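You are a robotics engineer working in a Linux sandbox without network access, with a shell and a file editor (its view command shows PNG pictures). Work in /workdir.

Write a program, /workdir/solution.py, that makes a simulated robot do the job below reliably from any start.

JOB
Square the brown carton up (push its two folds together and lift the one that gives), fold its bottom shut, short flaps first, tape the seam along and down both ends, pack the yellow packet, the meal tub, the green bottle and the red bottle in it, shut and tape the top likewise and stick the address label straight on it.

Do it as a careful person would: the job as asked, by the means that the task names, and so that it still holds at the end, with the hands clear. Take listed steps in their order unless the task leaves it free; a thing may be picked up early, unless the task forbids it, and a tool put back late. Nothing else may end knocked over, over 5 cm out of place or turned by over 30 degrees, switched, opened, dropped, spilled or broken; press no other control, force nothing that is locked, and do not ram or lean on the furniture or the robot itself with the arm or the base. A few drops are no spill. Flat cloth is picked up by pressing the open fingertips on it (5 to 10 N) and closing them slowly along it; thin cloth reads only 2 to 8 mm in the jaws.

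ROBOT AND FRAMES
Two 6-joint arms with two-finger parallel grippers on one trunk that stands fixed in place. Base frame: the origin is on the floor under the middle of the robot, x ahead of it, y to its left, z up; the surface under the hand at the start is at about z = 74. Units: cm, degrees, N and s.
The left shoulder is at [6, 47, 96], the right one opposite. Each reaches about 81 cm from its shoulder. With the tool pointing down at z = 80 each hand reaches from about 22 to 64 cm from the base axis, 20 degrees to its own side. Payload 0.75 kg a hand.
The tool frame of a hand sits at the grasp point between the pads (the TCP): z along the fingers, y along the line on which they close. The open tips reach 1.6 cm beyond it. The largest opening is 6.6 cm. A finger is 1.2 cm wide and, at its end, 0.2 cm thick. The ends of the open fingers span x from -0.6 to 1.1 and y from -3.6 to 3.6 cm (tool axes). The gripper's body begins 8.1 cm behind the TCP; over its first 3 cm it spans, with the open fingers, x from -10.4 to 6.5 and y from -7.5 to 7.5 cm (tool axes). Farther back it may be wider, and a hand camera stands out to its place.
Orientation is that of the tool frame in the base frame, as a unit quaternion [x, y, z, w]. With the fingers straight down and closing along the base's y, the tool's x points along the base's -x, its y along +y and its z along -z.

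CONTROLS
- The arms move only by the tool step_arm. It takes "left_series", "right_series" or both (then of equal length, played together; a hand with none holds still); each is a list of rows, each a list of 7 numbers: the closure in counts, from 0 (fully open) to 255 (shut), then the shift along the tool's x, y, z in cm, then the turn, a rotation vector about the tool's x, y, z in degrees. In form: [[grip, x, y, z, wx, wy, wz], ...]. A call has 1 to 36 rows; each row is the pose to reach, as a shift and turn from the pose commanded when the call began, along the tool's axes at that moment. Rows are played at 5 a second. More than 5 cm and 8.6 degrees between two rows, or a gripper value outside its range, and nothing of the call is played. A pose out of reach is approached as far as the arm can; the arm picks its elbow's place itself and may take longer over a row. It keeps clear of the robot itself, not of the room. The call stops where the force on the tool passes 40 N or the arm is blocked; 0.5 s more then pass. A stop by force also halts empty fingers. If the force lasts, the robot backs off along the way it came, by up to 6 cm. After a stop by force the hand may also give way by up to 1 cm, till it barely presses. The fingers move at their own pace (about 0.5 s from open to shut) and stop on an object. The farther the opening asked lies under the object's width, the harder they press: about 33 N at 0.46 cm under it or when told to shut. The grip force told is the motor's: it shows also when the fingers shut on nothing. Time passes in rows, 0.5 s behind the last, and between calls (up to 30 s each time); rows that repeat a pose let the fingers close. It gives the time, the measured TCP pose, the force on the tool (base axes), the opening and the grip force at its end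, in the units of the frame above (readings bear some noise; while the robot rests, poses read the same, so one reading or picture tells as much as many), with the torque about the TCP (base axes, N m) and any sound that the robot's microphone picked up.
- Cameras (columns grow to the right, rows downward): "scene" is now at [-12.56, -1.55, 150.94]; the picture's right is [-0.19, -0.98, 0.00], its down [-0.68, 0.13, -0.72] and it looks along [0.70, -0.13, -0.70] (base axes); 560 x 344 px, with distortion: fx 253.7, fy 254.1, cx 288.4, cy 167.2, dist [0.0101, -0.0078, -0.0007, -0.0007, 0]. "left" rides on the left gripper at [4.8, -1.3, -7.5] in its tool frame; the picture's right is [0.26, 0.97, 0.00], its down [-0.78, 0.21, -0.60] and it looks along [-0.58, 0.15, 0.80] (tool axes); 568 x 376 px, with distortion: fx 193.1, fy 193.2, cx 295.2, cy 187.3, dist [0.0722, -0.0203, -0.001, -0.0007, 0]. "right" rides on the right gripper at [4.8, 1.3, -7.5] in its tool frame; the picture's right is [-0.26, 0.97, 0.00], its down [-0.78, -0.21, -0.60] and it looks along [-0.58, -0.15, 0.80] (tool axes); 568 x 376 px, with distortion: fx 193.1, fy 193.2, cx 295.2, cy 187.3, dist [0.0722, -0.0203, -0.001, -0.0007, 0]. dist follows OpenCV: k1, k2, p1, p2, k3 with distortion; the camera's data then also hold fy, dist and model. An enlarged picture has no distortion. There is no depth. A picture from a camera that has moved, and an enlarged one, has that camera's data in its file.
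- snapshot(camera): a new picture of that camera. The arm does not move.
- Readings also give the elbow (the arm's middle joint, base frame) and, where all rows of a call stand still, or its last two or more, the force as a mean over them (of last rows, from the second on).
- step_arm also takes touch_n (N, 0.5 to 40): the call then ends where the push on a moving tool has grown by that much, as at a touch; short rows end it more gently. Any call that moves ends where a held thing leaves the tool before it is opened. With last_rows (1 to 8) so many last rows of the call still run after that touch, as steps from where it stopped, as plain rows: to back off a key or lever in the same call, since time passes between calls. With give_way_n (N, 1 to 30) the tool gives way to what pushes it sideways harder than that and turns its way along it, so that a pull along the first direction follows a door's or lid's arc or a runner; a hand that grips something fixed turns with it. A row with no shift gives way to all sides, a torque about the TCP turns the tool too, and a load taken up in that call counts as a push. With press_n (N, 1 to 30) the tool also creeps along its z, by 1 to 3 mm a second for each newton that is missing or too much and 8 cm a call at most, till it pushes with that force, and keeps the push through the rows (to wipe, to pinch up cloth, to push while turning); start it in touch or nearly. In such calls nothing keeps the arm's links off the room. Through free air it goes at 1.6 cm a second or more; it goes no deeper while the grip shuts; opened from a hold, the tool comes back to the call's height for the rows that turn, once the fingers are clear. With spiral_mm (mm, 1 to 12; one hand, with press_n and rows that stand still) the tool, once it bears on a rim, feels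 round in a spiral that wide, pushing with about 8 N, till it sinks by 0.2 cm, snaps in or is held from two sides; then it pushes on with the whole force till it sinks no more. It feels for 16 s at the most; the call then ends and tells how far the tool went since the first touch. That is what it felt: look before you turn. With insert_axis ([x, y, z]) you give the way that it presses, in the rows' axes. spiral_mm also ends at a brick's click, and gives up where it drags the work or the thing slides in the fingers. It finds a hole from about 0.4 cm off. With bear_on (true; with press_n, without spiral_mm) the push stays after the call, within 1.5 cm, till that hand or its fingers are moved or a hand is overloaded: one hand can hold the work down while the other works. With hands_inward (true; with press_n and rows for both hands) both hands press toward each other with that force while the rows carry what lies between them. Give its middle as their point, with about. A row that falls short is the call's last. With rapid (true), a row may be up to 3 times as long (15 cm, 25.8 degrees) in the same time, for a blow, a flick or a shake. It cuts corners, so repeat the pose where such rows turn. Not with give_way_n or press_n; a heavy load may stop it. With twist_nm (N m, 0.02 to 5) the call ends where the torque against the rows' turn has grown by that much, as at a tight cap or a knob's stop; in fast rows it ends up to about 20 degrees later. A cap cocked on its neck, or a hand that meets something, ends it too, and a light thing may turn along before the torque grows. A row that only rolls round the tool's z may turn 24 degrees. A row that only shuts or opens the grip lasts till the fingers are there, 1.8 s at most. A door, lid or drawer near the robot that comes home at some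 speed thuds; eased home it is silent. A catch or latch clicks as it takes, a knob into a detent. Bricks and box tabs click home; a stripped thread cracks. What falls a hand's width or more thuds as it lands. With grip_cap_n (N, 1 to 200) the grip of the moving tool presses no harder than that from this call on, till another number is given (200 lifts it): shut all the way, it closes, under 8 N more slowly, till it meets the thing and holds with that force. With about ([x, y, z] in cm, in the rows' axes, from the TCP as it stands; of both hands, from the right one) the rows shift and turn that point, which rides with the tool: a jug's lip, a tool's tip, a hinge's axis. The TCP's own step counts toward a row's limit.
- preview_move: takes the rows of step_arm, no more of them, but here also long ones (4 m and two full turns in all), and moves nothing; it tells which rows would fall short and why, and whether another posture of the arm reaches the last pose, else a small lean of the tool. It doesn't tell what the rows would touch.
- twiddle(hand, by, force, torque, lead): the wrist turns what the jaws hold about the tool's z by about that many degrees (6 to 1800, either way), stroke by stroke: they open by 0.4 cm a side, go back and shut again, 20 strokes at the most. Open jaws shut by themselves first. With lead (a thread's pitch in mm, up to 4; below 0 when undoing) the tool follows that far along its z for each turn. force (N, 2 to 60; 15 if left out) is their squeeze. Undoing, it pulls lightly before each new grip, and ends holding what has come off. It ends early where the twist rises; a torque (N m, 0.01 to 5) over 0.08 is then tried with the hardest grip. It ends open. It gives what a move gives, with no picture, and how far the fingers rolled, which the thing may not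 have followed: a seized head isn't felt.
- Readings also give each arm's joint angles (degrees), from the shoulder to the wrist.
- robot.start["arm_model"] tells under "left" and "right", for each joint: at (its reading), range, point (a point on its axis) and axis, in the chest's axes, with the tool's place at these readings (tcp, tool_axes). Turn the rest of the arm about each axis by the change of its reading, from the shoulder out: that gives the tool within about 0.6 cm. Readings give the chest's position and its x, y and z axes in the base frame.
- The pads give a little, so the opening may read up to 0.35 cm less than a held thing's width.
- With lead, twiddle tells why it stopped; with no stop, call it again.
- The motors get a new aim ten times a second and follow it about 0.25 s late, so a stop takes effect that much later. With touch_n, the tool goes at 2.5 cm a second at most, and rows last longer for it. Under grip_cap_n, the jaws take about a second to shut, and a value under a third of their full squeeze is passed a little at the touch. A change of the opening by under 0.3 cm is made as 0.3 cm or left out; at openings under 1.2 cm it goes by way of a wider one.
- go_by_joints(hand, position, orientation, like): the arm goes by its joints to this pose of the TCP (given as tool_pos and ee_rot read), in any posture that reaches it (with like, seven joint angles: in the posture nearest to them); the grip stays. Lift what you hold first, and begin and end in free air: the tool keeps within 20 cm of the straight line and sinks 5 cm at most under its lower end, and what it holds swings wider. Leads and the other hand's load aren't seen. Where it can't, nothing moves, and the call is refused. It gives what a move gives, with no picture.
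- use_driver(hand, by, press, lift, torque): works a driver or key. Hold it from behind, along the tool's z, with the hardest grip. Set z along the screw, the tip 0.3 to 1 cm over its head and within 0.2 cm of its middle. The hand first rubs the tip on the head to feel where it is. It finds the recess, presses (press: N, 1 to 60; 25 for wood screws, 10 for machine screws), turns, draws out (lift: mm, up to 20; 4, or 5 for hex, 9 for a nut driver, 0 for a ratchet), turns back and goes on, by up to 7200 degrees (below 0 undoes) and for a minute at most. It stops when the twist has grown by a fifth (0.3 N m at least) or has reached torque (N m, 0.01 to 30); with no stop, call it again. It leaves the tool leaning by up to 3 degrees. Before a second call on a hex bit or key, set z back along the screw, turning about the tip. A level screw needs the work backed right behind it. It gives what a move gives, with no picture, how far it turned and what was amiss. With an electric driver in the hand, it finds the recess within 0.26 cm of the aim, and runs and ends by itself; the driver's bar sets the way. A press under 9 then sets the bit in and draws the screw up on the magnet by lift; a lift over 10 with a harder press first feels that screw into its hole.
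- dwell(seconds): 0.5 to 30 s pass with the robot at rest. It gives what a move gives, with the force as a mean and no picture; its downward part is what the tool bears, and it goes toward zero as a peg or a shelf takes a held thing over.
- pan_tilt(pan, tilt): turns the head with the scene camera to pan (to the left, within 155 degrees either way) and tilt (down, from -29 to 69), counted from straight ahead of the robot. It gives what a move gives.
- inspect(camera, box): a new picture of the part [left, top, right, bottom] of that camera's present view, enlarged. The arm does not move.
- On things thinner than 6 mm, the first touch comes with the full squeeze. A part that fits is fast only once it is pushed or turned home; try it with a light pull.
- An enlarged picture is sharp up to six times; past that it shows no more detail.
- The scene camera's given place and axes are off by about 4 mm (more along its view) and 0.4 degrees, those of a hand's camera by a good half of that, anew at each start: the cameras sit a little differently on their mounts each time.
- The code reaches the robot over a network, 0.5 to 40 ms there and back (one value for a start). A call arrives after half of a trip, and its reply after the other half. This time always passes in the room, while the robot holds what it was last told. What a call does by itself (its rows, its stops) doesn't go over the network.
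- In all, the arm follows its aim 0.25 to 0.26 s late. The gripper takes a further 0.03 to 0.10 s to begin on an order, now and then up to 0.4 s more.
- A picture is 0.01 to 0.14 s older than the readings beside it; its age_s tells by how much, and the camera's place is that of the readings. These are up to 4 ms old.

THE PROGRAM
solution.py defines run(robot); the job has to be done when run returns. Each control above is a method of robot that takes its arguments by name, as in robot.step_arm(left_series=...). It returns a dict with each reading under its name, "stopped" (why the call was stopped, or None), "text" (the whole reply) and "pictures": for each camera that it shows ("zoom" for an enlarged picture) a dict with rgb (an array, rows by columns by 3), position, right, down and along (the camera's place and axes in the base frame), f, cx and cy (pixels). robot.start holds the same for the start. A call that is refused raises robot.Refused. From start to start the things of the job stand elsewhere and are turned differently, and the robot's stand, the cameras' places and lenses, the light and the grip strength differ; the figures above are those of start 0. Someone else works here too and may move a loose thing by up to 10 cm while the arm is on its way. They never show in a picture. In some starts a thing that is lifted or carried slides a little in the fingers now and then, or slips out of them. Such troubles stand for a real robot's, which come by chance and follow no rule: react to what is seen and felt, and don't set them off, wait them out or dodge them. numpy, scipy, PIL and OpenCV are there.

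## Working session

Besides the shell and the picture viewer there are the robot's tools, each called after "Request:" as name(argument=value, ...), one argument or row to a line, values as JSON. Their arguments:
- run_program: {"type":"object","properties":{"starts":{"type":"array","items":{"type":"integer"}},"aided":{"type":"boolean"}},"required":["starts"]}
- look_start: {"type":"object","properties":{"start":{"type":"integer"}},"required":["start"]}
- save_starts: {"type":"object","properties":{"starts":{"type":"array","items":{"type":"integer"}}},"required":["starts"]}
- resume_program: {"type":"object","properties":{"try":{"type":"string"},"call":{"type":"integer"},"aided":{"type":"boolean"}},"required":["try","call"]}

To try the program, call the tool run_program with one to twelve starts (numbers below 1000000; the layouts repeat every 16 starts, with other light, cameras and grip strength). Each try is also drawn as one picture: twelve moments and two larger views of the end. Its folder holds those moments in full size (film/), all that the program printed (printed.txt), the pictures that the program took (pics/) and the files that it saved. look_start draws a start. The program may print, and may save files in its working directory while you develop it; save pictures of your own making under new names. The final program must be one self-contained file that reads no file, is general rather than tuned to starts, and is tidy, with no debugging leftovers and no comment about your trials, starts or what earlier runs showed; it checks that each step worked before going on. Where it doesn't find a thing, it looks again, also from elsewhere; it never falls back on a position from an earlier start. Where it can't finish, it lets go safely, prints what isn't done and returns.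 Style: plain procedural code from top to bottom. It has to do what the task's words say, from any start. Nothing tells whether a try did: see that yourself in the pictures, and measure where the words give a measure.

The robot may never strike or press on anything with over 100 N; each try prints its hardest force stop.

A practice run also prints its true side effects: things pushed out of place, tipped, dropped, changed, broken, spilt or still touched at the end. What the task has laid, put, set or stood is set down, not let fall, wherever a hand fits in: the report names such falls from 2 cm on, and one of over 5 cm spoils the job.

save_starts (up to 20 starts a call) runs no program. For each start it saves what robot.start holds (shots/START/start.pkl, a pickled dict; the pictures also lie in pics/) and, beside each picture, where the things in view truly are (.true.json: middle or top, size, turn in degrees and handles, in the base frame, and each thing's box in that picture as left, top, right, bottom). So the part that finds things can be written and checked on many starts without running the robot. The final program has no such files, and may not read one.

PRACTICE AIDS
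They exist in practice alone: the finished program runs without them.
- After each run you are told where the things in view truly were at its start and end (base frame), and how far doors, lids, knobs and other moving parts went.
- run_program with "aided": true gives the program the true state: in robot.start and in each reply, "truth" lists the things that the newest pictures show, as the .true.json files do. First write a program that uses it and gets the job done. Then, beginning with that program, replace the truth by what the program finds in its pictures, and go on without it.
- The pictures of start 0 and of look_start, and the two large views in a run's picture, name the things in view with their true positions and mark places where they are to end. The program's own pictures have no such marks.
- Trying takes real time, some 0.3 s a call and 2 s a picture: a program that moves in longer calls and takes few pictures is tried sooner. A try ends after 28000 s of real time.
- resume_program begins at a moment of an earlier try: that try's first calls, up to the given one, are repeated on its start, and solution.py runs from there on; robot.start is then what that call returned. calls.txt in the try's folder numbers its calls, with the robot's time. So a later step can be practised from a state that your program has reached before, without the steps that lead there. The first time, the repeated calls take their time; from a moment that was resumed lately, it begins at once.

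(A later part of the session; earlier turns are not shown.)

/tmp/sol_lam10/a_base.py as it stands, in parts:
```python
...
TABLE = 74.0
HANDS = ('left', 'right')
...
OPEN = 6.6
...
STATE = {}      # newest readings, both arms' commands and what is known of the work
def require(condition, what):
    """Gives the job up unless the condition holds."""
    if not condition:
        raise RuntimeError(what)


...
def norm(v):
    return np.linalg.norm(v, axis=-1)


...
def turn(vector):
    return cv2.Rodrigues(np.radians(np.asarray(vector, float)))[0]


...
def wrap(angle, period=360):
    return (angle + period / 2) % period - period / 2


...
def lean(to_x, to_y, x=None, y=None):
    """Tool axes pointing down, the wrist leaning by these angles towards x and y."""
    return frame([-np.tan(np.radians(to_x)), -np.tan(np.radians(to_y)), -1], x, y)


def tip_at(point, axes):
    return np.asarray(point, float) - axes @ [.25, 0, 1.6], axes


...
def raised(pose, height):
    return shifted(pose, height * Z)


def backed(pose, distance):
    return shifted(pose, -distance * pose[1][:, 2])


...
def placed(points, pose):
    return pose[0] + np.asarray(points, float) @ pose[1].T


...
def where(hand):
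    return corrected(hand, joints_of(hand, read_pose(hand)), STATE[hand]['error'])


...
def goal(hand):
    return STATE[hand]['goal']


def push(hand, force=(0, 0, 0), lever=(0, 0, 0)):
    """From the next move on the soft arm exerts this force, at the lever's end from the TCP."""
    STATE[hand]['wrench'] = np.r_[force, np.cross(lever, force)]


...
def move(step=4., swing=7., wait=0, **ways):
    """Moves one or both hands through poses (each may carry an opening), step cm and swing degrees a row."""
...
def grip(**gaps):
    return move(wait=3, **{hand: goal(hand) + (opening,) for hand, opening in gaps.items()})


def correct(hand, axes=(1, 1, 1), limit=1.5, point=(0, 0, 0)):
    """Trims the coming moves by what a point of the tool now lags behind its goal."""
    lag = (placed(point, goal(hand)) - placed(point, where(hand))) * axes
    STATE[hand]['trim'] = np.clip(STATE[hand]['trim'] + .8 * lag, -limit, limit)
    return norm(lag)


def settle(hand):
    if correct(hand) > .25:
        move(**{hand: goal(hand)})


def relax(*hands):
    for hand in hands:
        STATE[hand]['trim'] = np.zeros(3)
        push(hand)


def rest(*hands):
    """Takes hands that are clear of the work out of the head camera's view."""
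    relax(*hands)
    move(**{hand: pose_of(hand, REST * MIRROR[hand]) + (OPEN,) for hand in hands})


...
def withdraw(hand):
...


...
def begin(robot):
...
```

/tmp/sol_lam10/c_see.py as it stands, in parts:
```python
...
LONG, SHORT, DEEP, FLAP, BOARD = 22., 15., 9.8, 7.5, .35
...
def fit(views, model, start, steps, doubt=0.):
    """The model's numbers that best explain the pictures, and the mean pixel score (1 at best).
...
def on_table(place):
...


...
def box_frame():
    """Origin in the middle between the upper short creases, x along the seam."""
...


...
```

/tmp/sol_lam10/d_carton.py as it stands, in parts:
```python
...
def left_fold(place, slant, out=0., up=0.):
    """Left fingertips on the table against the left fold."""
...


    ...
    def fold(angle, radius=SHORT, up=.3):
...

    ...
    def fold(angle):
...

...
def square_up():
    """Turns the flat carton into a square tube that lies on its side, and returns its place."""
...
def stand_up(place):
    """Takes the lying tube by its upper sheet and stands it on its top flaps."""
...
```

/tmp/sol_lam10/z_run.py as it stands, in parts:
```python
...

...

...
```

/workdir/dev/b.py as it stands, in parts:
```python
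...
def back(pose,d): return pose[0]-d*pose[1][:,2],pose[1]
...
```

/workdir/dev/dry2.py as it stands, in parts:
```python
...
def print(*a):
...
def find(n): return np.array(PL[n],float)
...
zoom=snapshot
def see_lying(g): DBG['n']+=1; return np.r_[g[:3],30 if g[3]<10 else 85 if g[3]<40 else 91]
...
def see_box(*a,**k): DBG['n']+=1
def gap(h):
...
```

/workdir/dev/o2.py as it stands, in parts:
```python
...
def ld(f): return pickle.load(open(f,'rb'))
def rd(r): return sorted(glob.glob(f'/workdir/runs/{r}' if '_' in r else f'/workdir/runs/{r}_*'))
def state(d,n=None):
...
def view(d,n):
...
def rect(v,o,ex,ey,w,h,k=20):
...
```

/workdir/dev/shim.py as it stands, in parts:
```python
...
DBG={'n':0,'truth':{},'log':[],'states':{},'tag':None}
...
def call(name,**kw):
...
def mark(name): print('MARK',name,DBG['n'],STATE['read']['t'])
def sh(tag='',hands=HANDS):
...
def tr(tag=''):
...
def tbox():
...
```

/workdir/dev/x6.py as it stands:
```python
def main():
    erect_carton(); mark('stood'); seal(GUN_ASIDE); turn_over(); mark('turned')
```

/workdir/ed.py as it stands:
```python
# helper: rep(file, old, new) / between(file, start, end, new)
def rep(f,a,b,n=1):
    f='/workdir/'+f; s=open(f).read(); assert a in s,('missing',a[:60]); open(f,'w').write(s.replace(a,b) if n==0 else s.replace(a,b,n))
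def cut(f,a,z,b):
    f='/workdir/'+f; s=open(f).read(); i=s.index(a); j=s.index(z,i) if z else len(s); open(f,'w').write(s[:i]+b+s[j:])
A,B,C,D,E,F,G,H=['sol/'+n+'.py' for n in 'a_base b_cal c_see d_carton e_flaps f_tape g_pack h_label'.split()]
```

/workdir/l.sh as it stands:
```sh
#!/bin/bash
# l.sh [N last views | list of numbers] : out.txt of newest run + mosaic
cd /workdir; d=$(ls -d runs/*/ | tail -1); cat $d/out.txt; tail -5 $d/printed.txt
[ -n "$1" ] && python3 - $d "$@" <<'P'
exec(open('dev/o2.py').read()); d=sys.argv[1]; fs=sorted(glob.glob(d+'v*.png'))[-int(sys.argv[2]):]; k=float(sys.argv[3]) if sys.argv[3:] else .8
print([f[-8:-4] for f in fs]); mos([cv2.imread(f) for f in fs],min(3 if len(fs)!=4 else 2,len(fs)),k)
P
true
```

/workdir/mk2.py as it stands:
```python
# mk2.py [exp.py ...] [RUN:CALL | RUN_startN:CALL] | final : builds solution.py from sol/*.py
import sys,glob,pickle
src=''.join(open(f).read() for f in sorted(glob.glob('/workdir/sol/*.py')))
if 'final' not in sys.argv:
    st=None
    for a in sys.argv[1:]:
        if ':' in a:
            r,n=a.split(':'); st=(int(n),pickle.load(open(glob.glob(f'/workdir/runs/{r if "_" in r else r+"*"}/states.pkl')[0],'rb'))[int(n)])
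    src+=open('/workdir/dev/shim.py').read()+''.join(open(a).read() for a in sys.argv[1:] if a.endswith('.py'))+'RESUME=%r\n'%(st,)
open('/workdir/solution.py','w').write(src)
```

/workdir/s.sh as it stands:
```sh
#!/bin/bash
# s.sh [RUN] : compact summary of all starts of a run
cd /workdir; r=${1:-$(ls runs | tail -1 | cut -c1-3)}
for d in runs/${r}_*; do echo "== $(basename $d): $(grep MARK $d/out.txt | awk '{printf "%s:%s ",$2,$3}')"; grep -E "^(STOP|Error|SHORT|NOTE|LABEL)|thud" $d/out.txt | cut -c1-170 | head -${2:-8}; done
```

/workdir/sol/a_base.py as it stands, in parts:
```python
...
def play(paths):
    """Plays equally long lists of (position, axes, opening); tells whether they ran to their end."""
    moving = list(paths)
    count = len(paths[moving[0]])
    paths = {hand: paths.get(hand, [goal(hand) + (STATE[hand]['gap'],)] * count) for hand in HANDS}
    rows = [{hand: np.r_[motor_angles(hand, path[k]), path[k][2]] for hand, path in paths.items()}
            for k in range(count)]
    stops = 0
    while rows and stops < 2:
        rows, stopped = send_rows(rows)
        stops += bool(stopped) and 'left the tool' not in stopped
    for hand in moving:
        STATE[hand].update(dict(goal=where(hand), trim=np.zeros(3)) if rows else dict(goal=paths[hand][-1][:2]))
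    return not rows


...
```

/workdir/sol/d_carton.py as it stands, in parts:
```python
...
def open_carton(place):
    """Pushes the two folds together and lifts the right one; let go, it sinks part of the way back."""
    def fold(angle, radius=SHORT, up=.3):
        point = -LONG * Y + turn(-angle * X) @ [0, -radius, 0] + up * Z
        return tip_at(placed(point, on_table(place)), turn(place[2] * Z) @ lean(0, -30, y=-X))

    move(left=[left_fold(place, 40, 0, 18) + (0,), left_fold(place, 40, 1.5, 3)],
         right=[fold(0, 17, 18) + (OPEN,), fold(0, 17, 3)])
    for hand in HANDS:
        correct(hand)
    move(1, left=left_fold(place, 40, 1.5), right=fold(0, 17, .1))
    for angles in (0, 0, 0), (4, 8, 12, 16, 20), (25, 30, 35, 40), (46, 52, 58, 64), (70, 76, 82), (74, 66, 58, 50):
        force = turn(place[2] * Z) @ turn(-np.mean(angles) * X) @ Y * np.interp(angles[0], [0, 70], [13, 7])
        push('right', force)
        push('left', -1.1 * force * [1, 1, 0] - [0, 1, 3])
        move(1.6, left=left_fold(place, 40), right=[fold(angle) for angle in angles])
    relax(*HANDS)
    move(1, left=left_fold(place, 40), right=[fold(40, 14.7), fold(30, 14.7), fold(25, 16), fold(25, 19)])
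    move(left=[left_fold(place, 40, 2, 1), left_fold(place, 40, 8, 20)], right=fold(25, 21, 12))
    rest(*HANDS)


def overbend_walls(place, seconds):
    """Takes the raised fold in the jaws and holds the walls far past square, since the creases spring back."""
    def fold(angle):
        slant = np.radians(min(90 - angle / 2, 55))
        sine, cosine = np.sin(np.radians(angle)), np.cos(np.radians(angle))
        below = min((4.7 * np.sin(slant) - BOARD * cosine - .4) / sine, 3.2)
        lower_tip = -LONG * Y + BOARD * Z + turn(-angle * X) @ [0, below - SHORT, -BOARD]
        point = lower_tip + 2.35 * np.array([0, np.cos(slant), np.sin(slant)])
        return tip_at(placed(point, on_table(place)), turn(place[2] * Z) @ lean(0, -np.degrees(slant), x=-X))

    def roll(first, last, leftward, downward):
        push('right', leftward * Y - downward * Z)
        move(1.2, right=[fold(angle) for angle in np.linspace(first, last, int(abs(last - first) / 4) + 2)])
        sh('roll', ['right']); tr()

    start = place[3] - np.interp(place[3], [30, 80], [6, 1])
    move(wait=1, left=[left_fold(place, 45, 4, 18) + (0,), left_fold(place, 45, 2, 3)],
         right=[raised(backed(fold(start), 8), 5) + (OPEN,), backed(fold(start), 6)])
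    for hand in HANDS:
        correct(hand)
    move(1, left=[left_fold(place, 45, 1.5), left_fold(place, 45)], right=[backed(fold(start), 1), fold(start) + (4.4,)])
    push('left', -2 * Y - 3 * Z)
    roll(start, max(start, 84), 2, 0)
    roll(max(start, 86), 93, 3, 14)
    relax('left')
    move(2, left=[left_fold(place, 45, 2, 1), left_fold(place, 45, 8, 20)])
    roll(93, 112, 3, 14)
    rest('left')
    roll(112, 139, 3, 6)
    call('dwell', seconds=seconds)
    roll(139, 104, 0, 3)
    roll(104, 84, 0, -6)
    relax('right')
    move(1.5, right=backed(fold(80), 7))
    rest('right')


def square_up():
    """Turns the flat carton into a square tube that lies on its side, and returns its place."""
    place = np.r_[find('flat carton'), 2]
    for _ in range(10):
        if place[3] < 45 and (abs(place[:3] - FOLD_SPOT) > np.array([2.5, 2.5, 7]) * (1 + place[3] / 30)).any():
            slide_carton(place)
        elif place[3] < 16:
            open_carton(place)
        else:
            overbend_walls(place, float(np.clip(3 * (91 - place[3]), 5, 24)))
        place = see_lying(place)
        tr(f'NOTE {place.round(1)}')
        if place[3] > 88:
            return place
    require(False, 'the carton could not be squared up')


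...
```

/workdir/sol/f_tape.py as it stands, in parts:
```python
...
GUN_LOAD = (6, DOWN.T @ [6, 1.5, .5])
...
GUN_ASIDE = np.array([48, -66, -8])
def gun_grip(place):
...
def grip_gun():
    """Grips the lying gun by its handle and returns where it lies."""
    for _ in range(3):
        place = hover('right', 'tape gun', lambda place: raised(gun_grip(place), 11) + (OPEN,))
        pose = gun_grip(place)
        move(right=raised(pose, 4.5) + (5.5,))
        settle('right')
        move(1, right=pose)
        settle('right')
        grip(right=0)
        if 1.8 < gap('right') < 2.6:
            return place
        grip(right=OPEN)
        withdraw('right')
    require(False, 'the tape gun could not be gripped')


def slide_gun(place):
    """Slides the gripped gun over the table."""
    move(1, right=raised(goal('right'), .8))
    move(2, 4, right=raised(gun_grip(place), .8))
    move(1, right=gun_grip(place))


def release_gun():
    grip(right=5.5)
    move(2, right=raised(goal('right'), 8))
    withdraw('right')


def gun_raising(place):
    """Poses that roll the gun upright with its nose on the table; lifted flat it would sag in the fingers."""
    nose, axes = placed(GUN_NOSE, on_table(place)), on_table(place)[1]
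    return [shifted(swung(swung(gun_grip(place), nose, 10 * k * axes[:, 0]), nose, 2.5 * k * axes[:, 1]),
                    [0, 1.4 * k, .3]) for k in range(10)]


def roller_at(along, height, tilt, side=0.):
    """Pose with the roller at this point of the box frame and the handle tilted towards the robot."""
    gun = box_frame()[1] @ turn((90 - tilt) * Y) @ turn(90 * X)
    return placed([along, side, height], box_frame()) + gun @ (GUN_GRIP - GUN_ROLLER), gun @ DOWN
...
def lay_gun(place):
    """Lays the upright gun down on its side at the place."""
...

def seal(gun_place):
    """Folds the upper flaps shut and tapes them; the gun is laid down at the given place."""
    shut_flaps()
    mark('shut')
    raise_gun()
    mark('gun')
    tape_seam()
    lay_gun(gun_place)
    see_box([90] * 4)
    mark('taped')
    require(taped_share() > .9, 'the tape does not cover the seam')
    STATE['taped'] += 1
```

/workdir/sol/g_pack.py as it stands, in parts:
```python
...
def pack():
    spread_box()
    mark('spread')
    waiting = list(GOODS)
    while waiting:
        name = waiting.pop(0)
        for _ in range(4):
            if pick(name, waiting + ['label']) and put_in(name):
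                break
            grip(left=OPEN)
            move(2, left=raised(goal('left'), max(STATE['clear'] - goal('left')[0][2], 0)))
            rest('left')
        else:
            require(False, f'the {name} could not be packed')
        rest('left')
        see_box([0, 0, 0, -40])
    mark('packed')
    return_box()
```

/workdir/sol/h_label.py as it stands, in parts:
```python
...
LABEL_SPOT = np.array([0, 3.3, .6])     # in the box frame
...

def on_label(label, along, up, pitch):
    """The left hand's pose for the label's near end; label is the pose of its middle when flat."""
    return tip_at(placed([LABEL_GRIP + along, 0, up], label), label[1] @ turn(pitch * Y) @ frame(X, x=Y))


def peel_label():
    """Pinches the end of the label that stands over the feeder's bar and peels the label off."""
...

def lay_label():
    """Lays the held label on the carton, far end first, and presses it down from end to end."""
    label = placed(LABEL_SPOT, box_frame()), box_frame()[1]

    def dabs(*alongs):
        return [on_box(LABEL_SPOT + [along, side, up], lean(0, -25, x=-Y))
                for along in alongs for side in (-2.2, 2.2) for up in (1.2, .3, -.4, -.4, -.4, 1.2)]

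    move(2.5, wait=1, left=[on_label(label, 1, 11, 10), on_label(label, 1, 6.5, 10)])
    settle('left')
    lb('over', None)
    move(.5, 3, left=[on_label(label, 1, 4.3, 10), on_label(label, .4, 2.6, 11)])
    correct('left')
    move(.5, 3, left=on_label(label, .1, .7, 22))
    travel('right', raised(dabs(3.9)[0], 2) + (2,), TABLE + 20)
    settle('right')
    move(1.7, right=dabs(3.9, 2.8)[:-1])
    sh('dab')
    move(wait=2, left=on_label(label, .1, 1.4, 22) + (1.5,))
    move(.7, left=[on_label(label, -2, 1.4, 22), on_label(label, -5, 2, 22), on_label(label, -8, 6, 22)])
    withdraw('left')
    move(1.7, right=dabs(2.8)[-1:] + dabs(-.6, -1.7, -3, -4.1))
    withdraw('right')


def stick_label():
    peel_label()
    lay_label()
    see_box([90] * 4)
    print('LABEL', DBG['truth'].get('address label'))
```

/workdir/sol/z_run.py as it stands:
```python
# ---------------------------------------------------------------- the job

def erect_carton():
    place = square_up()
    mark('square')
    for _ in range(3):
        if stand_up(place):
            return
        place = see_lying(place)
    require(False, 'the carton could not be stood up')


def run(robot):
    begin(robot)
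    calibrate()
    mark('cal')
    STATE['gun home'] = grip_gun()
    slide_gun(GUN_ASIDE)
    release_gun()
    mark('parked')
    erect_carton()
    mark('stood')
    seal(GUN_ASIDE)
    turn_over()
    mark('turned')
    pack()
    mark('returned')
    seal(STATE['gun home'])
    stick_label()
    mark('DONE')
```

```bash
cd /workdir && python3 - <<'P'
from ed import *
cut(D,"    for angles in (0, 0, 0)","    move(left=[left_fold(place, 40, 2, 1)",'''    for angles in (0, 0, 0), (4, 8, 12, 16, 20), (25, 30, 35, 40), (46, 52, 58, 64), (70, 76, 82, 86):
        force = turn(place[2] * Z) @ turn(-np.mean(angles) * X) @ Y * np.interp(angles[0], [0, 70], [13, 7])
        push('right', force)
        push('left', -1.1 * force * [1, 1, 0] - [0, 1, 3])
        move(1.6, left=left_fold(place, 40), right=[fold(angle) for angle in angles])
    call('dwell', seconds=15)
    relax(*HANDS)
    move(1.2, left=left_fold(place, 40), right=[fold(angle, 14.5) for angle in range(78, 29, -8)] + [fold(27, 19)])
''')
cut(D,"    def fold(angle):\n        slant","def square_up",'''    def fold(angle):
        slant = np.radians(min(90 - angle / 2, 58))
        lower_tip = turn(-angle * X) @ [0, np.interp(angle, [45, 90], [1.4, 2.2]), -BOARD]
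        spread = (.4 - lower_tip[2]) / np.sin(slant)
        point = -LONG * Y + BOARD * Z + turn(-angle * X) @ [0, -SHORT, 0]
        point += lower_tip + spread / 2 * np.array([0, np.cos(slant), np.sin(slant)])
        axes = turn(place[2] * Z) @ lean(0, -np.degrees(slant), x=-X)
        return tip_at(placed(point, on_table(place)), axes) + (max(spread - .1, 1.3),)

    def roll(first, last, leftward, downward):
        push('right', leftward * Y - downward * Z)
        move(1.2, right=[fold(angle) for angle in np.linspace(first, last, int(abs(last - first) / 4) + 2)])
        sh('roll', ['right']); tr()

    start = place[3] - np.interp(place[3], [30, 80], [2, 0])
    move(wait=1, left=[left_fold(place, 45, 4, 18) + (0,), left_fold(place, 45, 2, 3)],
         right=[raised(backed(fold(start), 8), 5) + (OPEN,), backed(fold(start), 5)])
    for hand in HANDS:
        correct(hand)
    move(1, wait=2, left=[left_fold(place, 45, 1.5), left_fold(place, 45)], right=[fold(start)[:2], fold(start)])
    push('left', -5 * Y - 3 * Z)
    roll(start, max(start, 80), 6, 1)
    roll(max(start, 84), 98, 6, 14)
    relax('left')
    move(1, left=left_fold(place, 45, 2, 1))
    move(left=left_fold(place, 45, 8, 20))
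    roll(100, 114, 3, 14)
    rest('left')
    roll(114, 139, 3, 6)
    call('dwell', seconds=seconds)
    roll(139, 104, 0, 3)
    roll(104, 84, -1, -3)
    relax('right')
    move(1.5, right=backed(fold(80), 7))
    rest('right')


''')
rep(D,"for _ in range(10):\n        if place[3] < 45","for _ in range(4):\n        if place[3] < 45")
P
python3 mk2.py dev/x6.py 071_start2:59
```

```text
(no output)
```

Request:
resume_program(
  try="071_start2",
  call=59,
  aided=true,
)

```text
start 2: the program ran to its end; ended at 452 s after 160 calls; force stops 0; side effects: none; picture: runs/073_start2/film.png
truly, at the start (base frame, cm): brown carton middle [44.0, -4.8, 74.2], turned -109.0 degrees; yellow packet middle [46.3, 28.6, 75.7], turned 92.0 degrees; brown carton inside top [39.5, -3.3, 81.8], turned -109.0 degrees; meal tub middle [31.9, 29.1, 76.2], turned 69.0 degrees; green bottle middle [36.5, 14.7, 78.2], turned 112.0 degrees; red bottle middle [27.8, 19.0, 78.2], turned -103.0 degrees; address label middle [58.8, 17.8, 81.5], turned -101.0 degrees; brown carton back bottom flap middle [30.4, -16.0, 75.1], turned to 0.0 degrees (shut 90.0, open 0.0); brown carton front bottom flap middle [35.3, -1.8, 74.2], turned to 0.0 degrees (shut 90.0, open 0.0); brown carton left bottom flap middle [36.8, 1.4, 74.8], turned to 0.0 degrees (shut 90.0, open 0.0); brown carton back wall middle [39.1, -19.0, 75.1], turned to 178.0 degrees (shut 90.0, open 0.0); brown carton left wall middle [45.1, -1.5, 74.8], turned to 2.0 degrees (shut 90.0, open 0.0); brown carton back top flap middle [47.7, -22.0, 75.1], turned to 0.0 degrees (shut 90.0, open 0.0); brown carton front top flap middle [52.6, -7.8, 74.2], turned to 0.0 degrees (shut 90.0, open 0.0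); brown carton left top flap middle [53.4, -4.3, 74.8], turned to 0.0 degrees (shut 90.0, open 0.0); label feeder middle [61.4, 17.3, 77.7], turned -101.0 degrees
truly, at the end (base frame, cm): brown carton middle [40.1, -7.6, 79.5], turned 1.0 degrees; yellow packet middle [46.3, 28.6, 75.7], turned 92.0 degrees; meal tub middle [31.9, 29.1, 76.2], turned 69.0 degrees; green bottle middle [36.5, 14.7, 78.2], turned 112.0 degrees; red bottle middle [27.8, 19.0, 78.2], turned -103.0 degrees; address label middle [58.8, 17.8, 81.5], turned -101.0 degrees; red tape gun middle [48.1, -64.9, 76.9], turned -7.0 degrees; brown carton back top flap middle [41.0, -22.8, 88.6], turned to 1.1 degrees (shut 90.0, open 0.0); brown carton back wall middle [41.0, -22.9, 79.5], turned to 92.6 degrees (shut 90.0, open 0.0); brown carton left top flap middle [29.3, -15.4, 88.2], turned to 0.0 degrees (shut 90.0, open 0.0); brown carton left wall middle [29.3, -15.5, 79.5], turned to 87.4 degrees (shut 90.0, open 0.0)
truly, parts that move: brown carton back bottom flap turns from 90 (shut) to 0 (open) degrees: 0 at the start, -1.8 to 90.3 on the way, 89.9 at the end; brown carton front bottom flap turns from 90 (shut) to 0 (open) degrees: 0 at the start, 0 to 90.1 on the way, 90 at the end; brown carton left bottom flap turns from 90 (shut) to 0 (open) degrees: 0 at the start, 0 to 90 on the way, 89.7 at the end; brown carton back wall turns from 90 (shut) to 0 (open) degrees: 178 at the start, 45 to 178 on the way, 92.6 at the end; brown carton left wall turns from 90 (shut) to 0 (open) degrees: 2 at the start, 2 to 135 on the way, 87.4 at the end; brown carton back top flap turns from 90 (shut) to 0 (open) degrees: 0 at the start, -0.1 to 3.2 on the way, 1.1 at the end; brown carton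 front top flap turns from 90 (shut) to 0 (open) degrees: 0 at the start, -0.9 to 2 on the way, 0.9 at the end; brown carton left top flap turns from 90 (shut) to 0 (open) degrees: 0 at the start, 0 to 0 on the way, 0 at the end
```

```bash
cd /workdir && ./l.sh | sed 's/  */ /g; s/\[ /[/g' | grep -v "^see\|rip, rip$" | cut -c1-135
```

```text
NOTE [43.1 -7. 2.5 1. ] 69 ton [43.2, -17.8, 74.2] y-88 t0
NOTE [44. -6.9 1.4 31. ] 81 ton [43.9, -17.8, 74.2] y-89 t0
roll 84 r [44.3 -31.2 89.4] e[-0.5 0.5 0.1] F[4 -2 -4] g2.99
 84 lw=83 ton [43.8, -18.1, 74.4] y-89 t0
roll 85 r [44.8 -28.1 89.3] e[0. -1. -0.2] F[-2 -9 7] g3.77
 85 lw=97 ton [44.1, -18.5, 74.3] y-88 t1
roll 88 r [44. -22.9 88.3] e[-0.6 0.2 -0.4] F[-4 -1 7] g4.22
 88 lw=114 ton [43.5, -17.5, 74.2] y-87 t0
roll 90 r [44.2 -17.9 85.7] e[-0.3 -0. 0.4] F[-8 -6 7] g4.52
 90 lw=135 ton [43.9, -17.0, 74.2] y-87 t0
roll 92 r [44.5 -25.8 89.1] e[-0.2 -0.3 -0.2] F[7 2 -1] g3.94
 92 lw=103 ton [43.9, -17.8, 74.2] y-87 t0
roll 93 r [44.7 -30.9 89.9] e[-0.1 -0.2 0.4] F[0 1 2] g3.37
 93 lw=92 ton [43.9, -17.8, 74.2] y-87 t0
NOTE [43.6 -6.9 3.4 93.8] 96 ton [43.9, -17.8, 74.2] y-87 t0
MARK square 96 211.6
 103 lw=89 ton [44.0, -1.1, 86.9] y173 t90
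MARK stood 107 240.0
MARK creased 127 279.4
95 130 l [36.7 -2.8 93.2] e[0.6 -0.1 0.7] F[1 -2 6] g6.6 r [49.7 -8.5 94.2] e[-0. 0.1 1.2] F[1 0 8] g0.0
 130 lb=82 lw=88 rb=94 ton [43.9, -1.5, 86.9] y173 t90
48 134 l [35.9 -2.3 93.4] e[-0.5 -1. 0.7] F[-4 7 12] g0.31 r [49.1 -9. 94. ] e[-0.4 0.6 1. ] F[4 6 4] g0.0
 134 fb=42 lb=88 lw=87 rb=90 ton [43.1, -1.9, 87.1] y174 t90
held 162 l [36.1 -8.6 94. ] e[-0.7 -0.2 0.4] F[0 -3 18] g6.6 r [44.2 -12. 94.4] e[-0.1 0.5 0.5] F[6 -2 18] g5.0
 162 bb=90 fb=89 lb=90 lw=87 rb=90 ton [42.9, -1.2, 86.9] y177 t90
MARK shut 166 332.1
hover 170 tape gun [48.2 -65.6 -7.8] err [0.4 -0. ] 0
MARK gun 177 354.2
(12.5, -3.3, 11, -5.5, 0) 179 rol [10. -0.3 -3.6] phi 3 inh [-0.2 0.4 -0.4] t 92 box [-0.3 0.1 0.1] F [13 3 -6] T -1.13 g 2.35 rip
(10.5, 2.2, 11, -2, 0) 181 rol [9.2 0.4 2. ] phi 7 inh [0.2 -0.2 -0.3] t 92 box [-0.3 0.1 0.1] F [12 4 -2] T 0.16 g 2.18 
(-3, 1.7, 12, -1, -10) 185 rol [-3.2 -0. 1.9] phi 11 inh [0.2 -0.2 -0.4] t 92 box [-0.3 0.1 0.1] F [6 4 4] T -0.07 g 2.18 rip
(-13.5, 1.7, 18, -1, -9) 187 rol [-14.7 -0.5 0.2] phi 14 inh [0.1 -0.2 -0.2] t 89 box [-0.3 0.1 0.1] F [7 4 -4] T 0.19 g 2.18 
(-14, -1.6, 54, 0, -2) 188 rol [-14. 0.5 -1.5] phi 53 inh [0.1 0.1 -0.4] t 91 box [-0.3 0.2 0.1] F [1 1 0] T 0.29 g 2.18 
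(-12.5, -1.6, 54, 6, -1) 189 rol [-11.4 0.5 0.4] phi 61 inh [0.3 -0.5 -0.3] t 92 box [-0.3 0.2 0.1] F [-9 -4 -1] T 1.13 g 2.31 rip
(-12.5, -3.9, 54, 6, -2) 190 rol [-11.1 0.1 -2.2] phi 60 inh [0.4 -0.6 -0.2] t 92 box [-0.3 0.2 0.1] F [-6 3 2] T 1.07 g 2.35 rip
HEARD 191 snap
(-12.5, -3.9, 38, 6, -1) 191 rol [-10.3 -0.1 -2.4] phi 47 inh [0.4 -0.9 -0.2] t 91 box [-0.3 0.2 0.1] F [-7 0 -11] T 1.0 g 2.41 snap
laid 199 rol [22.3 -61.8 -15.3] phi 90 inh [0.1 0. 0.3] t 2 box [-0.3 0.2 0.1] F [0 1 12] T 0.33 g 2.18 
MARK taped 204 418.9
tint [1.1 1.1 1.1 1.1 1.2 1.1 1.2 1.2 1.2 1.2 1.2 1.4 1.4 1.4]
up 211 bb=90 fb=90 lb=89 lw=87 rb=89 ton [41.7, -4.4, 93.3] y179 t86
low 214 bb=89 fb=90 lb=89 lw=87 rb=89 ton [40.1, -7.7, 82.1] y1 t90
MARK turned 219 451.9
END 219 real 559
```

```bash
cd /workdir; python3 - <<'P'
exec(open('dev/o2.py').read())
ims=[]
for r,n in (('073',205),('073',219),('071_start1',198),('071_start3',198),('071_start5',199),('071_start5',212),('071_start5',439)):
    d=rd(r)[0]; state(d,n); c,C=box_frame(); ims+=[rect(view(d,n),placed([-11.35,5,1.6],(c,C)),-C[:,1],-Z,10,13,16)]
cv2.imwrite('pics/m.png',np.hstack(ims))
P
```

```text
(no output)
```

View /workdir/pics/m.png

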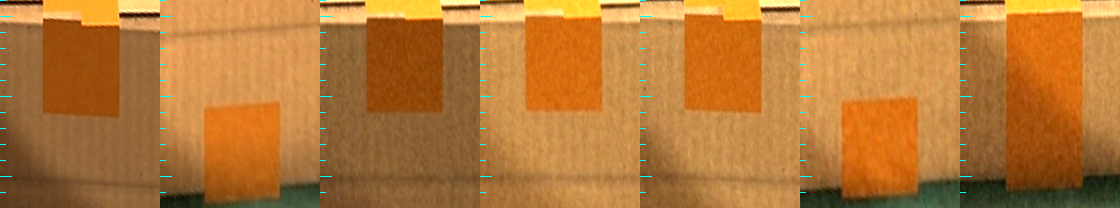

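```bash
cd /workdir && python3 - <<'P'
from ed import *
rep(D,"for _ in range(4):\n        if place[3] < 45","for _ in range(9):\n        if place[3] < 45")
rep(D,"tr(f'NOTE {place.round(1)}')","tr(f'lying {place.round(1)}')")
rep(A,"stops += bool(stopped) and 'left the tool' not in stopped","stops += .25 if 'left the tool' in stopped else bool(stopped)")
cut(H,"def lay_label","    def dabs",'''def see_label(label, profile):
    """The label's shift along and across and its turn from the given pose, or None if it is not there.

    The profile gives points (along, up) of its side view.
    """
    def model(numbers):
        points = np.array([[along, side, up * numbers[3]] for along, up in profile for side in (-3.8, 3.8)])
        return [('white', placed(points @ turn(numbers[2] * Z).T + [*numbers[:2], 0], label))]

    numbers, score = fit([zoom(label[0], 15)], model, [0, 0, 0, 1], [1, 1, 5, .1], 10)
    print('NOTE label', numbers, score)
    return numbers[:3] if score > .25 else None


def lay_label(held):
    """Lays the held label on the carton, far end first, and presses it down from end to end."""
''')
cut(H,"    move(2.5, wait=1, left=[on_label(label, 1, 11","    move(.5, 3, left=[on_label(label, 1, 4.3","")
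s=open(H).read(); i=s.index('def lay_label'); s=s[:i]+s[i:].replace('on_label(label,','on_label(held,'); open(H,'w').write(s)
cut(H,"def stick_label","",'''def stick_label():
    spot = placed(LABEL_SPOT, box_frame()), box_frame()[1]
    for _ in range(3):
        peel_label()
        move(2.5, wait=1, left=[on_label(spot, 1, 11, 10), on_label(spot, 1, 6.5, 10)])
        settle('left')
        off = see_label((placed([1, 0, 6.5], spot), spot[1]), HANGING_LABEL)
        if off is not None:
            break
        withdraw('left')
    require(off is not None, 'the label could not be picked up')
    axes = spot[1] @ turn(-off[2] * Z)
    lay_label((spot[0] - axes[:, 1] * off[1], axes))
    see_box([90] * 4)
    off = see_label((placed(LABEL_SPOT, box_frame()), box_frame()[1]), FLAT_LABEL)
    e=DBG['truth'].get('address label'); e and print('LABEL', (turn(-tbox()[0][2]*Z)@(e['centre']-np.r_[tbox()[0][:2],85])).round(1), round(wrap(e['yaw']-tbox()[0][2],90)),e['tilt'])
    require(off is not None and abs(off[2]) < 6, 'the label is not straight on the carton')


''')
rep(H,"\n\n\ndef on_label","\nFLAT_LABEL = (-5.7, 0), (5.7, 0)        # side views, as (along, up)\nHANGING_LABEL = (-5.7, .2), (-2, -.7), (1.5, -2.3), (4.6, -4.2)\n\n\ndef on_label")
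rep(F,'''def seal(gun_place):
    """Folds the upper flaps shut and tapes them; the gun is laid down at the given place."""''','''def seal():
    """Folds the upper flaps shut and tapes them; after its last use the gun goes back where it was found."""''')
rep(F,"lay_gun(gun_place)","lay_gun(STATE['gun home'] if STATE['taped'] else GUN_ASIDE)")
cut(F,"def slide_gun","def gun_raising",'''def release_gun():
    grip(right=5.5)
    move(2, right=raised(goal('right'), 8))
    withdraw('right')


def slide_gun(place=GUN_ASIDE):
    """Slides the lying gun over the table to the place."""
    grip_gun()
    move(1, right=raised(goal('right'), .8))
    move(2, 4, right=raised(gun_grip(place), .8))
    move(1, right=gun_grip(place))
    release_gun()


''')
rep(F,"        if 1.8 < gap('right') < 2.6:\n","        if 1.8 < gap('right') < 2.6:\n            STATE.setdefault('gun home', place)\n")
open(D,'a').write('''def erect_carton():
    place = square_up()
    mark('square')
    for _ in range(3):
        if stand_up(place):
            return
        place = see_lying(place)
    require(False, 'the carton could not be stood up')


''')
open('sol/z_run.py','w').write('''# ---------------------------------------------------------------- the job

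def let_go():
    """Sets down what the hands hold, takes them clear of the work and puts the gun back."""
    relax(*HANDS)
    holds_gun = STATE['right']['load'] is GUN_LOAD
    if holds_gun:
        move(2, right=raised(where('right'), 10))
        lay_gun(STATE['gun home'])
    for hand in HANDS:
        if where(hand)[0][2] < TABLE + 26:
            move(wait=3, **{hand: where(hand) + (min(gap(hand) + 2, OPEN),)})
            move(1.5, **{hand: raised(backed(goal(hand), 4), 6)})
        withdraw(hand)
    if 'gun home' in STATE and norm((find('tape gun') - STATE['gun home'])[:2]) > 4:
        slide_gun(STATE['gun home'])


def run(robot):
    steps = [('calibrating', calibrate), ('moving the tape gun aside', slide_gun),
             ('squaring the carton up', erect_carton), ('shutting and taping the bottom', seal),
             ('turning the carton over', turn_over), ('packing', pack),
             ('shutting and taping the top', seal), ('sticking the label on', stick_label)]
    begin(robot)
    try:
        while steps:
            steps[0][1]()
            mark(steps[0][1].__name__)
            del steps[0]
        print('The carton is packed, taped and labelled.')
    except (RuntimeError, robot.Refused) as trouble:
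        print(f'Stopped: {trouble}. Not done: {", ".join(name for name, _ in steps)}.')
        mark('FAILED')
        try:
            let_go()
        except (RuntimeError, robot.Refused) as more:
            print(f'While letting go: {more}.')
''')
rep('s.sh','Error|','Error|Stopped|While|')
rep('dev/dry2.py',"lb=tr","lb=tr\ndef see_label(*a): return np.zeros(3)")
P
python3 - <<'P'
exec(open('dev/o2.py').read())
ims=[]
for r,n,fl in (('069',443,0),('071_start5',449,0),('070',466,1),('071_start5',466,1)):
    d=rd(r)[0]; 
    if not fl: n=[x[0] for x in ld(d+'/log.pkl') if x[1]=='inspect' and any('lb:' in f for f in x[4])][-1]
    state(d,None if fl else n); v=view(d,n); zoom=lambda *a:v
    spot=placed(LABEL_SPOT, box_frame()), box_frame()[1]
    if not fl: g=goal('left'); spot=placed([.25,0,1.6],g)+4.3*spot[1][:,0],spot[1]
    o=see_label(spot,FLAT_LABEL if fl else HANGING_LABEL); e=v['truth']['address label']; print('  true',spot[1].T@(e['centre']-spot[0]),e['yaw']+90-STATE['box'][2])
P
```

```text
NOTE label [-0.12  0.72  1.05  0.87] 0.7333842295458092
  true [-0.37  0.7  -2.1 ] 0.8140376686744246
NOTE label [ 0.57 -0.13  0.81  0.95] 0.8013108258259933
  true [-0.01 -0.29 -1.5 ] 0.40094981600472446
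NOTE label [ 0.08  0.56 -0.1   1.  ] 0.9624272418502037
  true [0.13 0.52 0.  ] -0.15003978492036807
NOTE label [0.21 0.23 0.13 1.  ] 0.9961431355046474
  true [0.53 0.04 0.  ] -0.12271341611787356
```

```bash
cd /workdir && python3 mk2.py; python3 dev/dry2.py | cut -c1-150 | grep  "Error\|REACH\|FAIL"
```

```text
(no output)
```

Request:
run_program(
  starts=[4,8,9,12,14],
  aided=true,
)

```text
start 4: the program ran to its end; ended at 891 s after 463 calls; force stops 0; side effects: none; picture: runs/074_start4/film.png
truly, at the start (base frame, cm): brown carton middle [49.9, -6.4, 74.2], turned -84.0 degrees; yellow packet middle [43.1, 27.9, 75.7], turned 136.0 degrees; brown carton inside top [45.2, -6.8, 81.8], turned -84.0 degrees; meal tub middle [57.8, 28.0, 76.2], turned -150.0 degrees; green bottle middle [48.8, 11.0, 78.2], turned -17.0 degrees; red bottle middle [40.7, 14.2, 78.2], turned -170.0 degrees; address label middle [60.4, 15.8, 81.5], turned -93.0 degrees; brown carton front bottom flap middle [40.8, -7.3, 74.2], turned to 0.0 degrees (shut 90.0, open 0.0); brown carton left bottom flap middle [40.9, -3.8, 74.8], turned to 0.0 degrees (shut 90.0, open 0.0); brown carton back bottom flap middle [42.3, -22.2, 75.1], turned to 0.0 degrees (shut 90.0, open 0.0); brown carton left wall middle [49.6, -2.9, 74.8], turned to 2.0 degrees (shut 90.0, open 0.0); brown carton back wall middle [51.4, -21.3, 75.1], turned to 178.0 degrees (shut 90.0, open 0.0); brown carton left top flap middle [58.3, -2.0, 74.8], turned to 0.0 degrees (shut 90.0, open 0.0); label feeder middle [63.0, 15.7, 77.7], turned -93.0 degrees; brown carton front top flap middle [59.0, -5.5, 74.2], turned to 0.0 degrees (shut 90.0, open 0.0); brown carton back top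 flap middle [60.5, -20.4, 75.1], turned to 0.0 degrees (shut 90.0, open 0.0)
truly, at the end (base frame, cm): brown carton middle [43.5, -0.5, 79.5], turned -9.0 degrees; address label middle [43.2, -4.6, 85.0], turned -99.0 degrees; red tape gun middle [52.4, -43.6, 76.9], turned 29.0 degrees
truly, parts that move: brown carton front bottom flap turns from 90 (shut) to 0 (open) degrees: 0 at the start, 0 to 90.3 on the way, 90 at the end; brown carton left bottom flap turns from 90 (shut) to 0 (open) degrees: 0 at the start, 0 to 90 on the way, 89.7 at the end; brown carton back bottom flap turns from 90 (shut) to 0 (open) degrees: 0 at the start, 0 to 90.3 on the way, 90 at the end; brown carton left wall turns from 90 (shut) to 0 (open) degrees: 2 at the start, 2 to 135 on the way, 89 at the end; brown carton back wall turns from 90 (shut) to 0 (open) degrees: 178 at the start, 45 to 178 on the way, 91 at the end; brown carton left top flap turns from 90 (shut) to 0 (open) degrees: 0 at the start, -0.3 to 101.1 on the way, 89.9 at the end; brown carton front top flap turns from 90 (shut) to 0 (open) degrees: 0 at the start, -1.6 to 90.3 on the way, 90.2 at the end; brown carton back top flap turns from 90 (shut) to 0 (open) degrees: 0 at the start, -40.2 to 90.3 on the way, 90 at the end

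start 8: the program ran to its end; ended at 902 s after 457 calls; force stops 0; side effects: none; picture: runs/074_start8/film.png
truly, at the start (base frame, cm): yellow packet middle [50.8, 28.8, 75.7], turned 99.0 degrees; brown carton inside top [45.2, -4.8, 81.8], turned -89.0 degrees; meal tub middle [46.0, 15.4, 76.2], turned -106.0 degrees; green bottle middle [37.8, 11.9, 78.2], turned -68.0 degrees; red bottle middle [43.2, 23.8, 78.2], turned -65.0 degrees; address label middle [60.9, 20.3, 81.5], turned -107.0 degrees; brown carton front bottom flap middle [40.8, -4.8, 74.2], turned to 0.0 degrees (shut 90.0, open 0.0); brown carton left bottom flap middle [41.2, -1.3, 74.8], turned to 0.0 degrees (shut 90.0, open 0.0); brown carton back bottom flap middle [41.0, -19.8, 75.1], turned to 0.0 degrees (shut 90.0, open 0.0); brown carton left wall middle [49.9, -1.2, 74.8], turned to 2.0 degrees (shut 90.0, open 0.0); brown carton back wall middle [50.1, -19.7, 75.1], turned to 178.0 degrees (shut 90.0, open 0.0); brown carton left top flap middle [58.6, -1.1, 74.8], turned to 0.0 degrees (shut 90.0, open 0.0); brown carton front top flap middle [59.1, -4.6, 74.2], turned to 0.0 degrees (shut 90.0, open 0.0); brown carton back top flap middle [59.3, -19.6, 75.1], turned to 0.0 degrees (shut 90.0, open 0.0); label feeder middle [63.4, 19.5, 77.7], turned -107.0 degrees
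truly, at the end (base frame, cm): brown carton middle [43.0, -1.6, 79.5], turned -7.0 degrees; address label middle [42.3, -5.8, 85.0], turned -97.0 degrees; red tape gun middle [59.0, -43.8, 76.9], turned 2.0 degrees
truly, parts that move: brown carton front bottom flap turns from 90 (shut) to 0 (open) degrees: 0 at the start, 0 to 90.3 on the way, 90 at the end; brown carton left bottom flap turns from 90 (shut) to 0 (open) degrees: 0 at the start, 0 to 90 on the way, 89.7 at the end; brown carton back bottom flap turns from 90 (shut) to 0 (open) degrees: 0 at the start, -0.1 to 90.3 on the way, 90 at the end; brown carton left wall turns from 90 (shut) to 0 (open) degrees: 2 at the start, 2 to 135 on the way, 89.3 at the end; brown carton back wall turns from 90 (shut) to 0 (open) degrees: 178 at the start, 45 to 178 on the way, 90.7 at the end; brown carton left top flap turns from 90 (shut) to 0 (open) degrees: 0 at the start, -0.1 to 98 on the way, 89.9 at the end; brown carton front top flap turns from 90 (shut) to 0 (open) degrees: 0 at the start, -1.2 to 90.3 on the way, 90.2 at the end; brown carton back top flap turns from 90 (shut) to 0 (open) degrees: 0 at the start, -40.1 to 90.3 on the way, 90 at the end

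start 9: the program ran to its end; ended at 425 s after 208 calls; force stops 2, the hardest at 40 N; side effects: none; picture: runs/074_start9/film.png
truly, at the start (base frame, cm): brown carton middle [42.6, -6.6, 74.2], turned -91.0 degrees; yellow packet middle [49.4, 27.8, 75.7], turned 153.0 degrees; brown carton inside top [37.8, -6.5, 81.8], turned -91.0 degrees; meal tub middle [37.8, 10.5, 76.2], turned 93.0 degrees; green bottle middle [32.1, 19.9, 78.2], turned -101.0 degrees; red bottle middle [33.6, 29.4, 78.2], turned -154.0 degrees; address label middle [46.9, 15.3, 81.5], turned -85.0 degrees; brown carton left bottom flap middle [33.9, -2.9, 74.8], turned to 0.0 degrees (shut 90.0, open 0.0); brown carton front bottom flap middle [33.4, -6.4, 74.2], turned to 0.0 degrees (shut 90.0, open 0.0); brown carton left wall middle [42.6, -3.1, 74.8], turned to 2.0 degrees (shut 90.0, open 0.0); brown carton back bottom flap middle [33.0, -21.4, 75.1], turned to 0.0 degrees (shut 90.0, open 0.0); brown carton back wall middle [42.2, -21.6, 75.1], turned to 178.0 degrees (shut 90.0, open 0.0); brown carton left top flap middle [51.4, -3.3, 74.8], turned to 0.0 degrees (shut 90.0, open 0.0); brown carton front top flap middle [51.7, -6.8, 74.2], turned to 0.0 degrees (shut 90.0, open 0.0); brown carton back top flap middle [51.3, -21.8, 75.1], turned to 0.0 degrees (shut 90.0, open 0.0); label feeder middle [49.5, 15.5, 77.7], turned -85.0 degrees
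truly, at the end (base frame, cm): brown carton middle [28.8, 1.5, 86.9], turned -178.0 degrees; yellow packet middle [49.4, 27.8, 75.7], turned 153.0 degrees; brown carton inside top [29.1, -6.2, 91.6], turned -178.0 degrees; meal tub middle [37.8, 10.5, 76.2], turned 93.0 degrees; green bottle middle [32.1, 19.9, 78.2], turned -101.0 degrees; red bottle middle [33.6, 29.4, 78.2], turned -154.0 degrees; address label middle [46.5, 16.1, 81.5], turned -90.0 degrees; red tape gun middle [56.4, -39.3, 76.9], turned 36.0 degrees; brown carton back wall middle [28.8, -13.9, 86.9], turned to 92.4 degrees (shut 90.0, open 0.0); brown carton back bottom flap middle [28.6, -10.1, 92.2], turned to 90.2 degrees (shut 90.0, open 0.0)
truly, parts that move: brown carton left bottom flap turns from 90 (shut) to 0 (open) degrees: 0 at the start, 0 to 92.4 on the way, 89.9 at the end; brown carton front bottom flap turns from 90 (shut) to 0 (open) degrees: 0 at the start, 0 to 90.3 on the way, 90.2 at the end; brown carton left wall turns from 90 (shut) to 0 (open) degrees: 2 at the start, 2 to 135 on the way, 87.6 at the end; brown carton back bottom flap turns from 90 (shut) to 0 (open) degrees: 0 at the start, 0 to 90.3 on the way, 90.2 at the end; brown carton back wall turns from 90 (shut) to 0 (open) degrees: 178 at the start, 45 to 178 on the way, 92.4 at the end; brown carton left top flap turns from 90 (shut) to 0 (open) degrees: 0 at the start, 0 to 0 on the way, -0 at the end; brown carton front top flap turns from 90 (shut) to 0 (open) degrees: 0 at the start, -2.4 to 4.6 on the way, 0.7 at the end; brown carton back top flap turns from 90 (shut) to 0 (open) degrees: 0 at the start, 0 to 6.2 on the way, 0.5 at the end

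start 12: the program ran to its end; ended at 447 s after 228 calls; force stops 0; side effects: none; picture: runs/074_start12/film.png
truly, at the start (base frame, cm): brown carton middle [45.0, -4.0, 74.2], turned -90.0 degrees; yellow packet middle [41.3, 27.4, 75.7], turned -143.0 degrees; brown carton inside top [40.3, -4.0, 81.8], turned -90.0 degrees; meal tub middle [46.5, 11.5, 76.2], turned 140.0 degrees; green bottle middle [33.4, 18.3, 78.2], turned -108.0 degrees; red bottle middle [32.8, 25.7, 78.2], turned -63.0 degrees; address label middle [56.0, 17.0, 81.5], turned -90.0 degrees; brown carton left bottom flap middle [36.3, -0.5, 74.8], turned to 0.0 degrees (shut 90.0, open 0.0); brown carton front bottom flap middle [35.9, -4.0, 74.2], turned to 0.0 degrees (shut 90.0, open 0.0); brown carton left wall middle [45.0, -0.5, 74.8], turned to 2.0 degrees (shut 90.0, open 0.0); brown carton back bottom flap middle [35.9, -19.0, 75.1], turned to 0.0 degrees (shut 90.0, open 0.0); brown carton back wall middle [45.0, -19.0, 75.1], turned to 178.0 degrees (shut 90.0, open 0.0); brown carton left top flap middle [53.7, -0.5, 74.8], turned to 0.0 degrees (shut 90.0, open 0.0); brown carton front top flap middle [54.1, -4.0, 74.2], turned to 0.0 degrees (shut 90.0, open 0.0); brown carton back top flap middle [54.1, -19.0, 75.1], turned to 0.0 degrees (shut 90.0, open 0.0); label feeder middle [58.6, 17.0, 77.7], turned -90.0 degrees
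truly, at the end (base frame, cm): brown carton middle [43.4, -1.2, 86.9], turned 178.0 degrees; yellow packet middle [41.3, 27.4, 75.7], turned -143.0 degrees; brown carton inside top [43.2, -8.8, 91.6], turned 178.0 degrees; meal tub middle [46.5, 11.5, 76.2], turned 140.0 degrees; green bottle middle [33.4, 18.3, 78.2], turned -108.0 degrees; red bottle middle [32.8, 25.7, 78.2], turned -63.0 degrees; address label middle [56.0, 17.0, 81.5], turned -90.0 degrees; red tape gun middle [45.9, -42.4, 76.9], turned 10.0 degrees; brown carton back wall middle [42.6, -16.5, 86.9], turned to 91.6 degrees (shut 90.0, open 0.0)
truly, parts that move: brown carton left bottom flap turns from 90 (shut) to 0 (open) degrees: 0 at the start, 0 to 90 on the way, 89.8 at the end; brown carton front bottom flap turns from 90 (shut) to 0 (open) degrees: 0 at the start, 0 to 90.1 on the way, 90.1 at the end; brown carton left wall turns from 90 (shut) to 0 (open) degrees: 2 at the start, 2 to 135 on the way, 88.4 at the end; brown carton back bottom flap turns from 90 (shut) to 0 (open) degrees: 0 at the start, 0 to 90.3 on the way, 90.1 at the end; brown carton back wall turns from 90 (shut) to 0 (open) degrees: 178 at the start, 45 to 178 on the way, 91.6 at the end; brown carton left top flap turns from 90 (shut) to 0 (open) degrees: 0 at the start, 0 to 0 on the way, -0 at the end; brown carton front top flap turns from 90 (shut) to 0 (open) degrees: 0 at the start, -0.8 to 2.8 on the way, 1.4 at the end; brown carton back top flap turns from 90 (shut) to 0 (open) degrees: 0 at the start, 0 to 4.6 on the way, 1 at the end

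start 14: the program ran to its end; ended at 401 s after 202 calls; force stops 1, the hardest at 40 N; side effects: none; picture: runs/074_start14/film.png
truly, at the start (base frame, cm): brown carton middle [50.0, -4.0, 74.2], turned -90.0 degrees; yellow packet middle [51.1, 12.9, 75.7], turned -40.0 degrees; brown carton inside top [45.3, -4.0, 81.8], turned -90.0 degrees; meal tub middle [34.1, 16.1, 76.2], turned -94.0 degrees; green bottle middle [50.1, 21.9, 78.2], turned 104.0 degrees; red bottle middle [42.2, 32.7, 78.2], turned -29.0 degrees; address label middle [61.0, 17.0, 81.5], turned -90.0 degrees; brown carton back bottom flap middle [40.9, -19.0, 75.1], turned to 0.0 degrees (shut 90.0, open 0.0); brown carton front bottom flap middle [40.9, -4.0, 74.2], turned to 0.0 degrees (shut 90.0, open 0.0); brown carton left bottom flap middle [41.3, -0.5, 74.8], turned to 0.0 degrees (shut 90.0, open 0.0); brown carton back wall middle [50.0, -19.0, 75.1], turned to 178.0 degrees (shut 90.0, open 0.0); brown carton left wall middle [50.0, -0.5, 74.8], turned to 2.0 degrees (shut 90.0, open 0.0); brown carton back top flap middle [59.1, -19.0, 75.1], turned to 0.0 degrees (shut 90.0, open 0.0); brown carton front top flap middle [59.1, -4.0, 74.2], turned to 0.0 degrees (shut 90.0, open 0.0); brown carton left top flap middle [58.7, -0.5, 74.8], turned to 0.0 degrees (shut 90.0, open 0.0); label feeder middle [63.6, 17.0, 77.7], turned -90.0 degrees
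truly, at the end (base frame, cm): yellow packet middle [51.1, 12.9, 75.7], turned -40.0 degrees; brown carton inside top [43.0, -8.1, 91.6], turned 176.0 degrees; meal tub middle [34.1, 16.1, 76.2], turned -94.0 degrees; green bottle middle [50.1, 21.9, 78.2], turned 104.0 degrees; red bottle middle [42.2, 32.7, 78.2], turned -29.0 degrees; address label middle [61.0, 17.0, 81.5], turned -90.0 degrees; brown carton back bottom flap middle [42.4, -18.5, 94.8], turned to -46.7 degrees (shut 90.0, open 0.0); red tape gun middle [53.4, -40.9, 76.9], turned 8.0 degrees; brown carton back wall middle [42.6, -15.8, 86.9], turned to 89.5 degrees (shut 90.0, open 0.0)
truly, parts that move: brown carton back bottom flap turns from 90 (shut) to 0 (open) degrees: 0 at the start, -46.7 to 0.4 on the way, -46.7 at the end; brown carton front bottom flap turns from 90 (shut) to 0 (open) degrees: 0 at the start, 0 to 59.2 on the way, 30.9 at the end; brown carton left bottom flap turns from 90 (shut) to 0 (open) degrees: 0 at the start, -0.4 to 88 on the way, 83.7 at the end; brown carton back wall turns from 90 (shut) to 0 (open) degrees: 178 at the start, 45 to 178 on the way, 89.5 at the end; brown carton left wall turns from 90 (shut) to 0 (open) degrees: 2 at the start, 2 to 135 on the way, 90.5 at the end; brown carton back top flap turns from 90 (shut) to 0 (open) degrees: 0 at the start, -8.6 to 5.9 on the way, 2 at the end; brown carton front top flap turns from 90 (shut) to 0 (open) degrees: 0 at the start, 0 to 2.7 on the way, 0.8 at the end; brown carton left top flap turns from 90 (shut) to 0 (open) degrees: 0 at the start, 0 to 0 on the way, -0 at the end
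```

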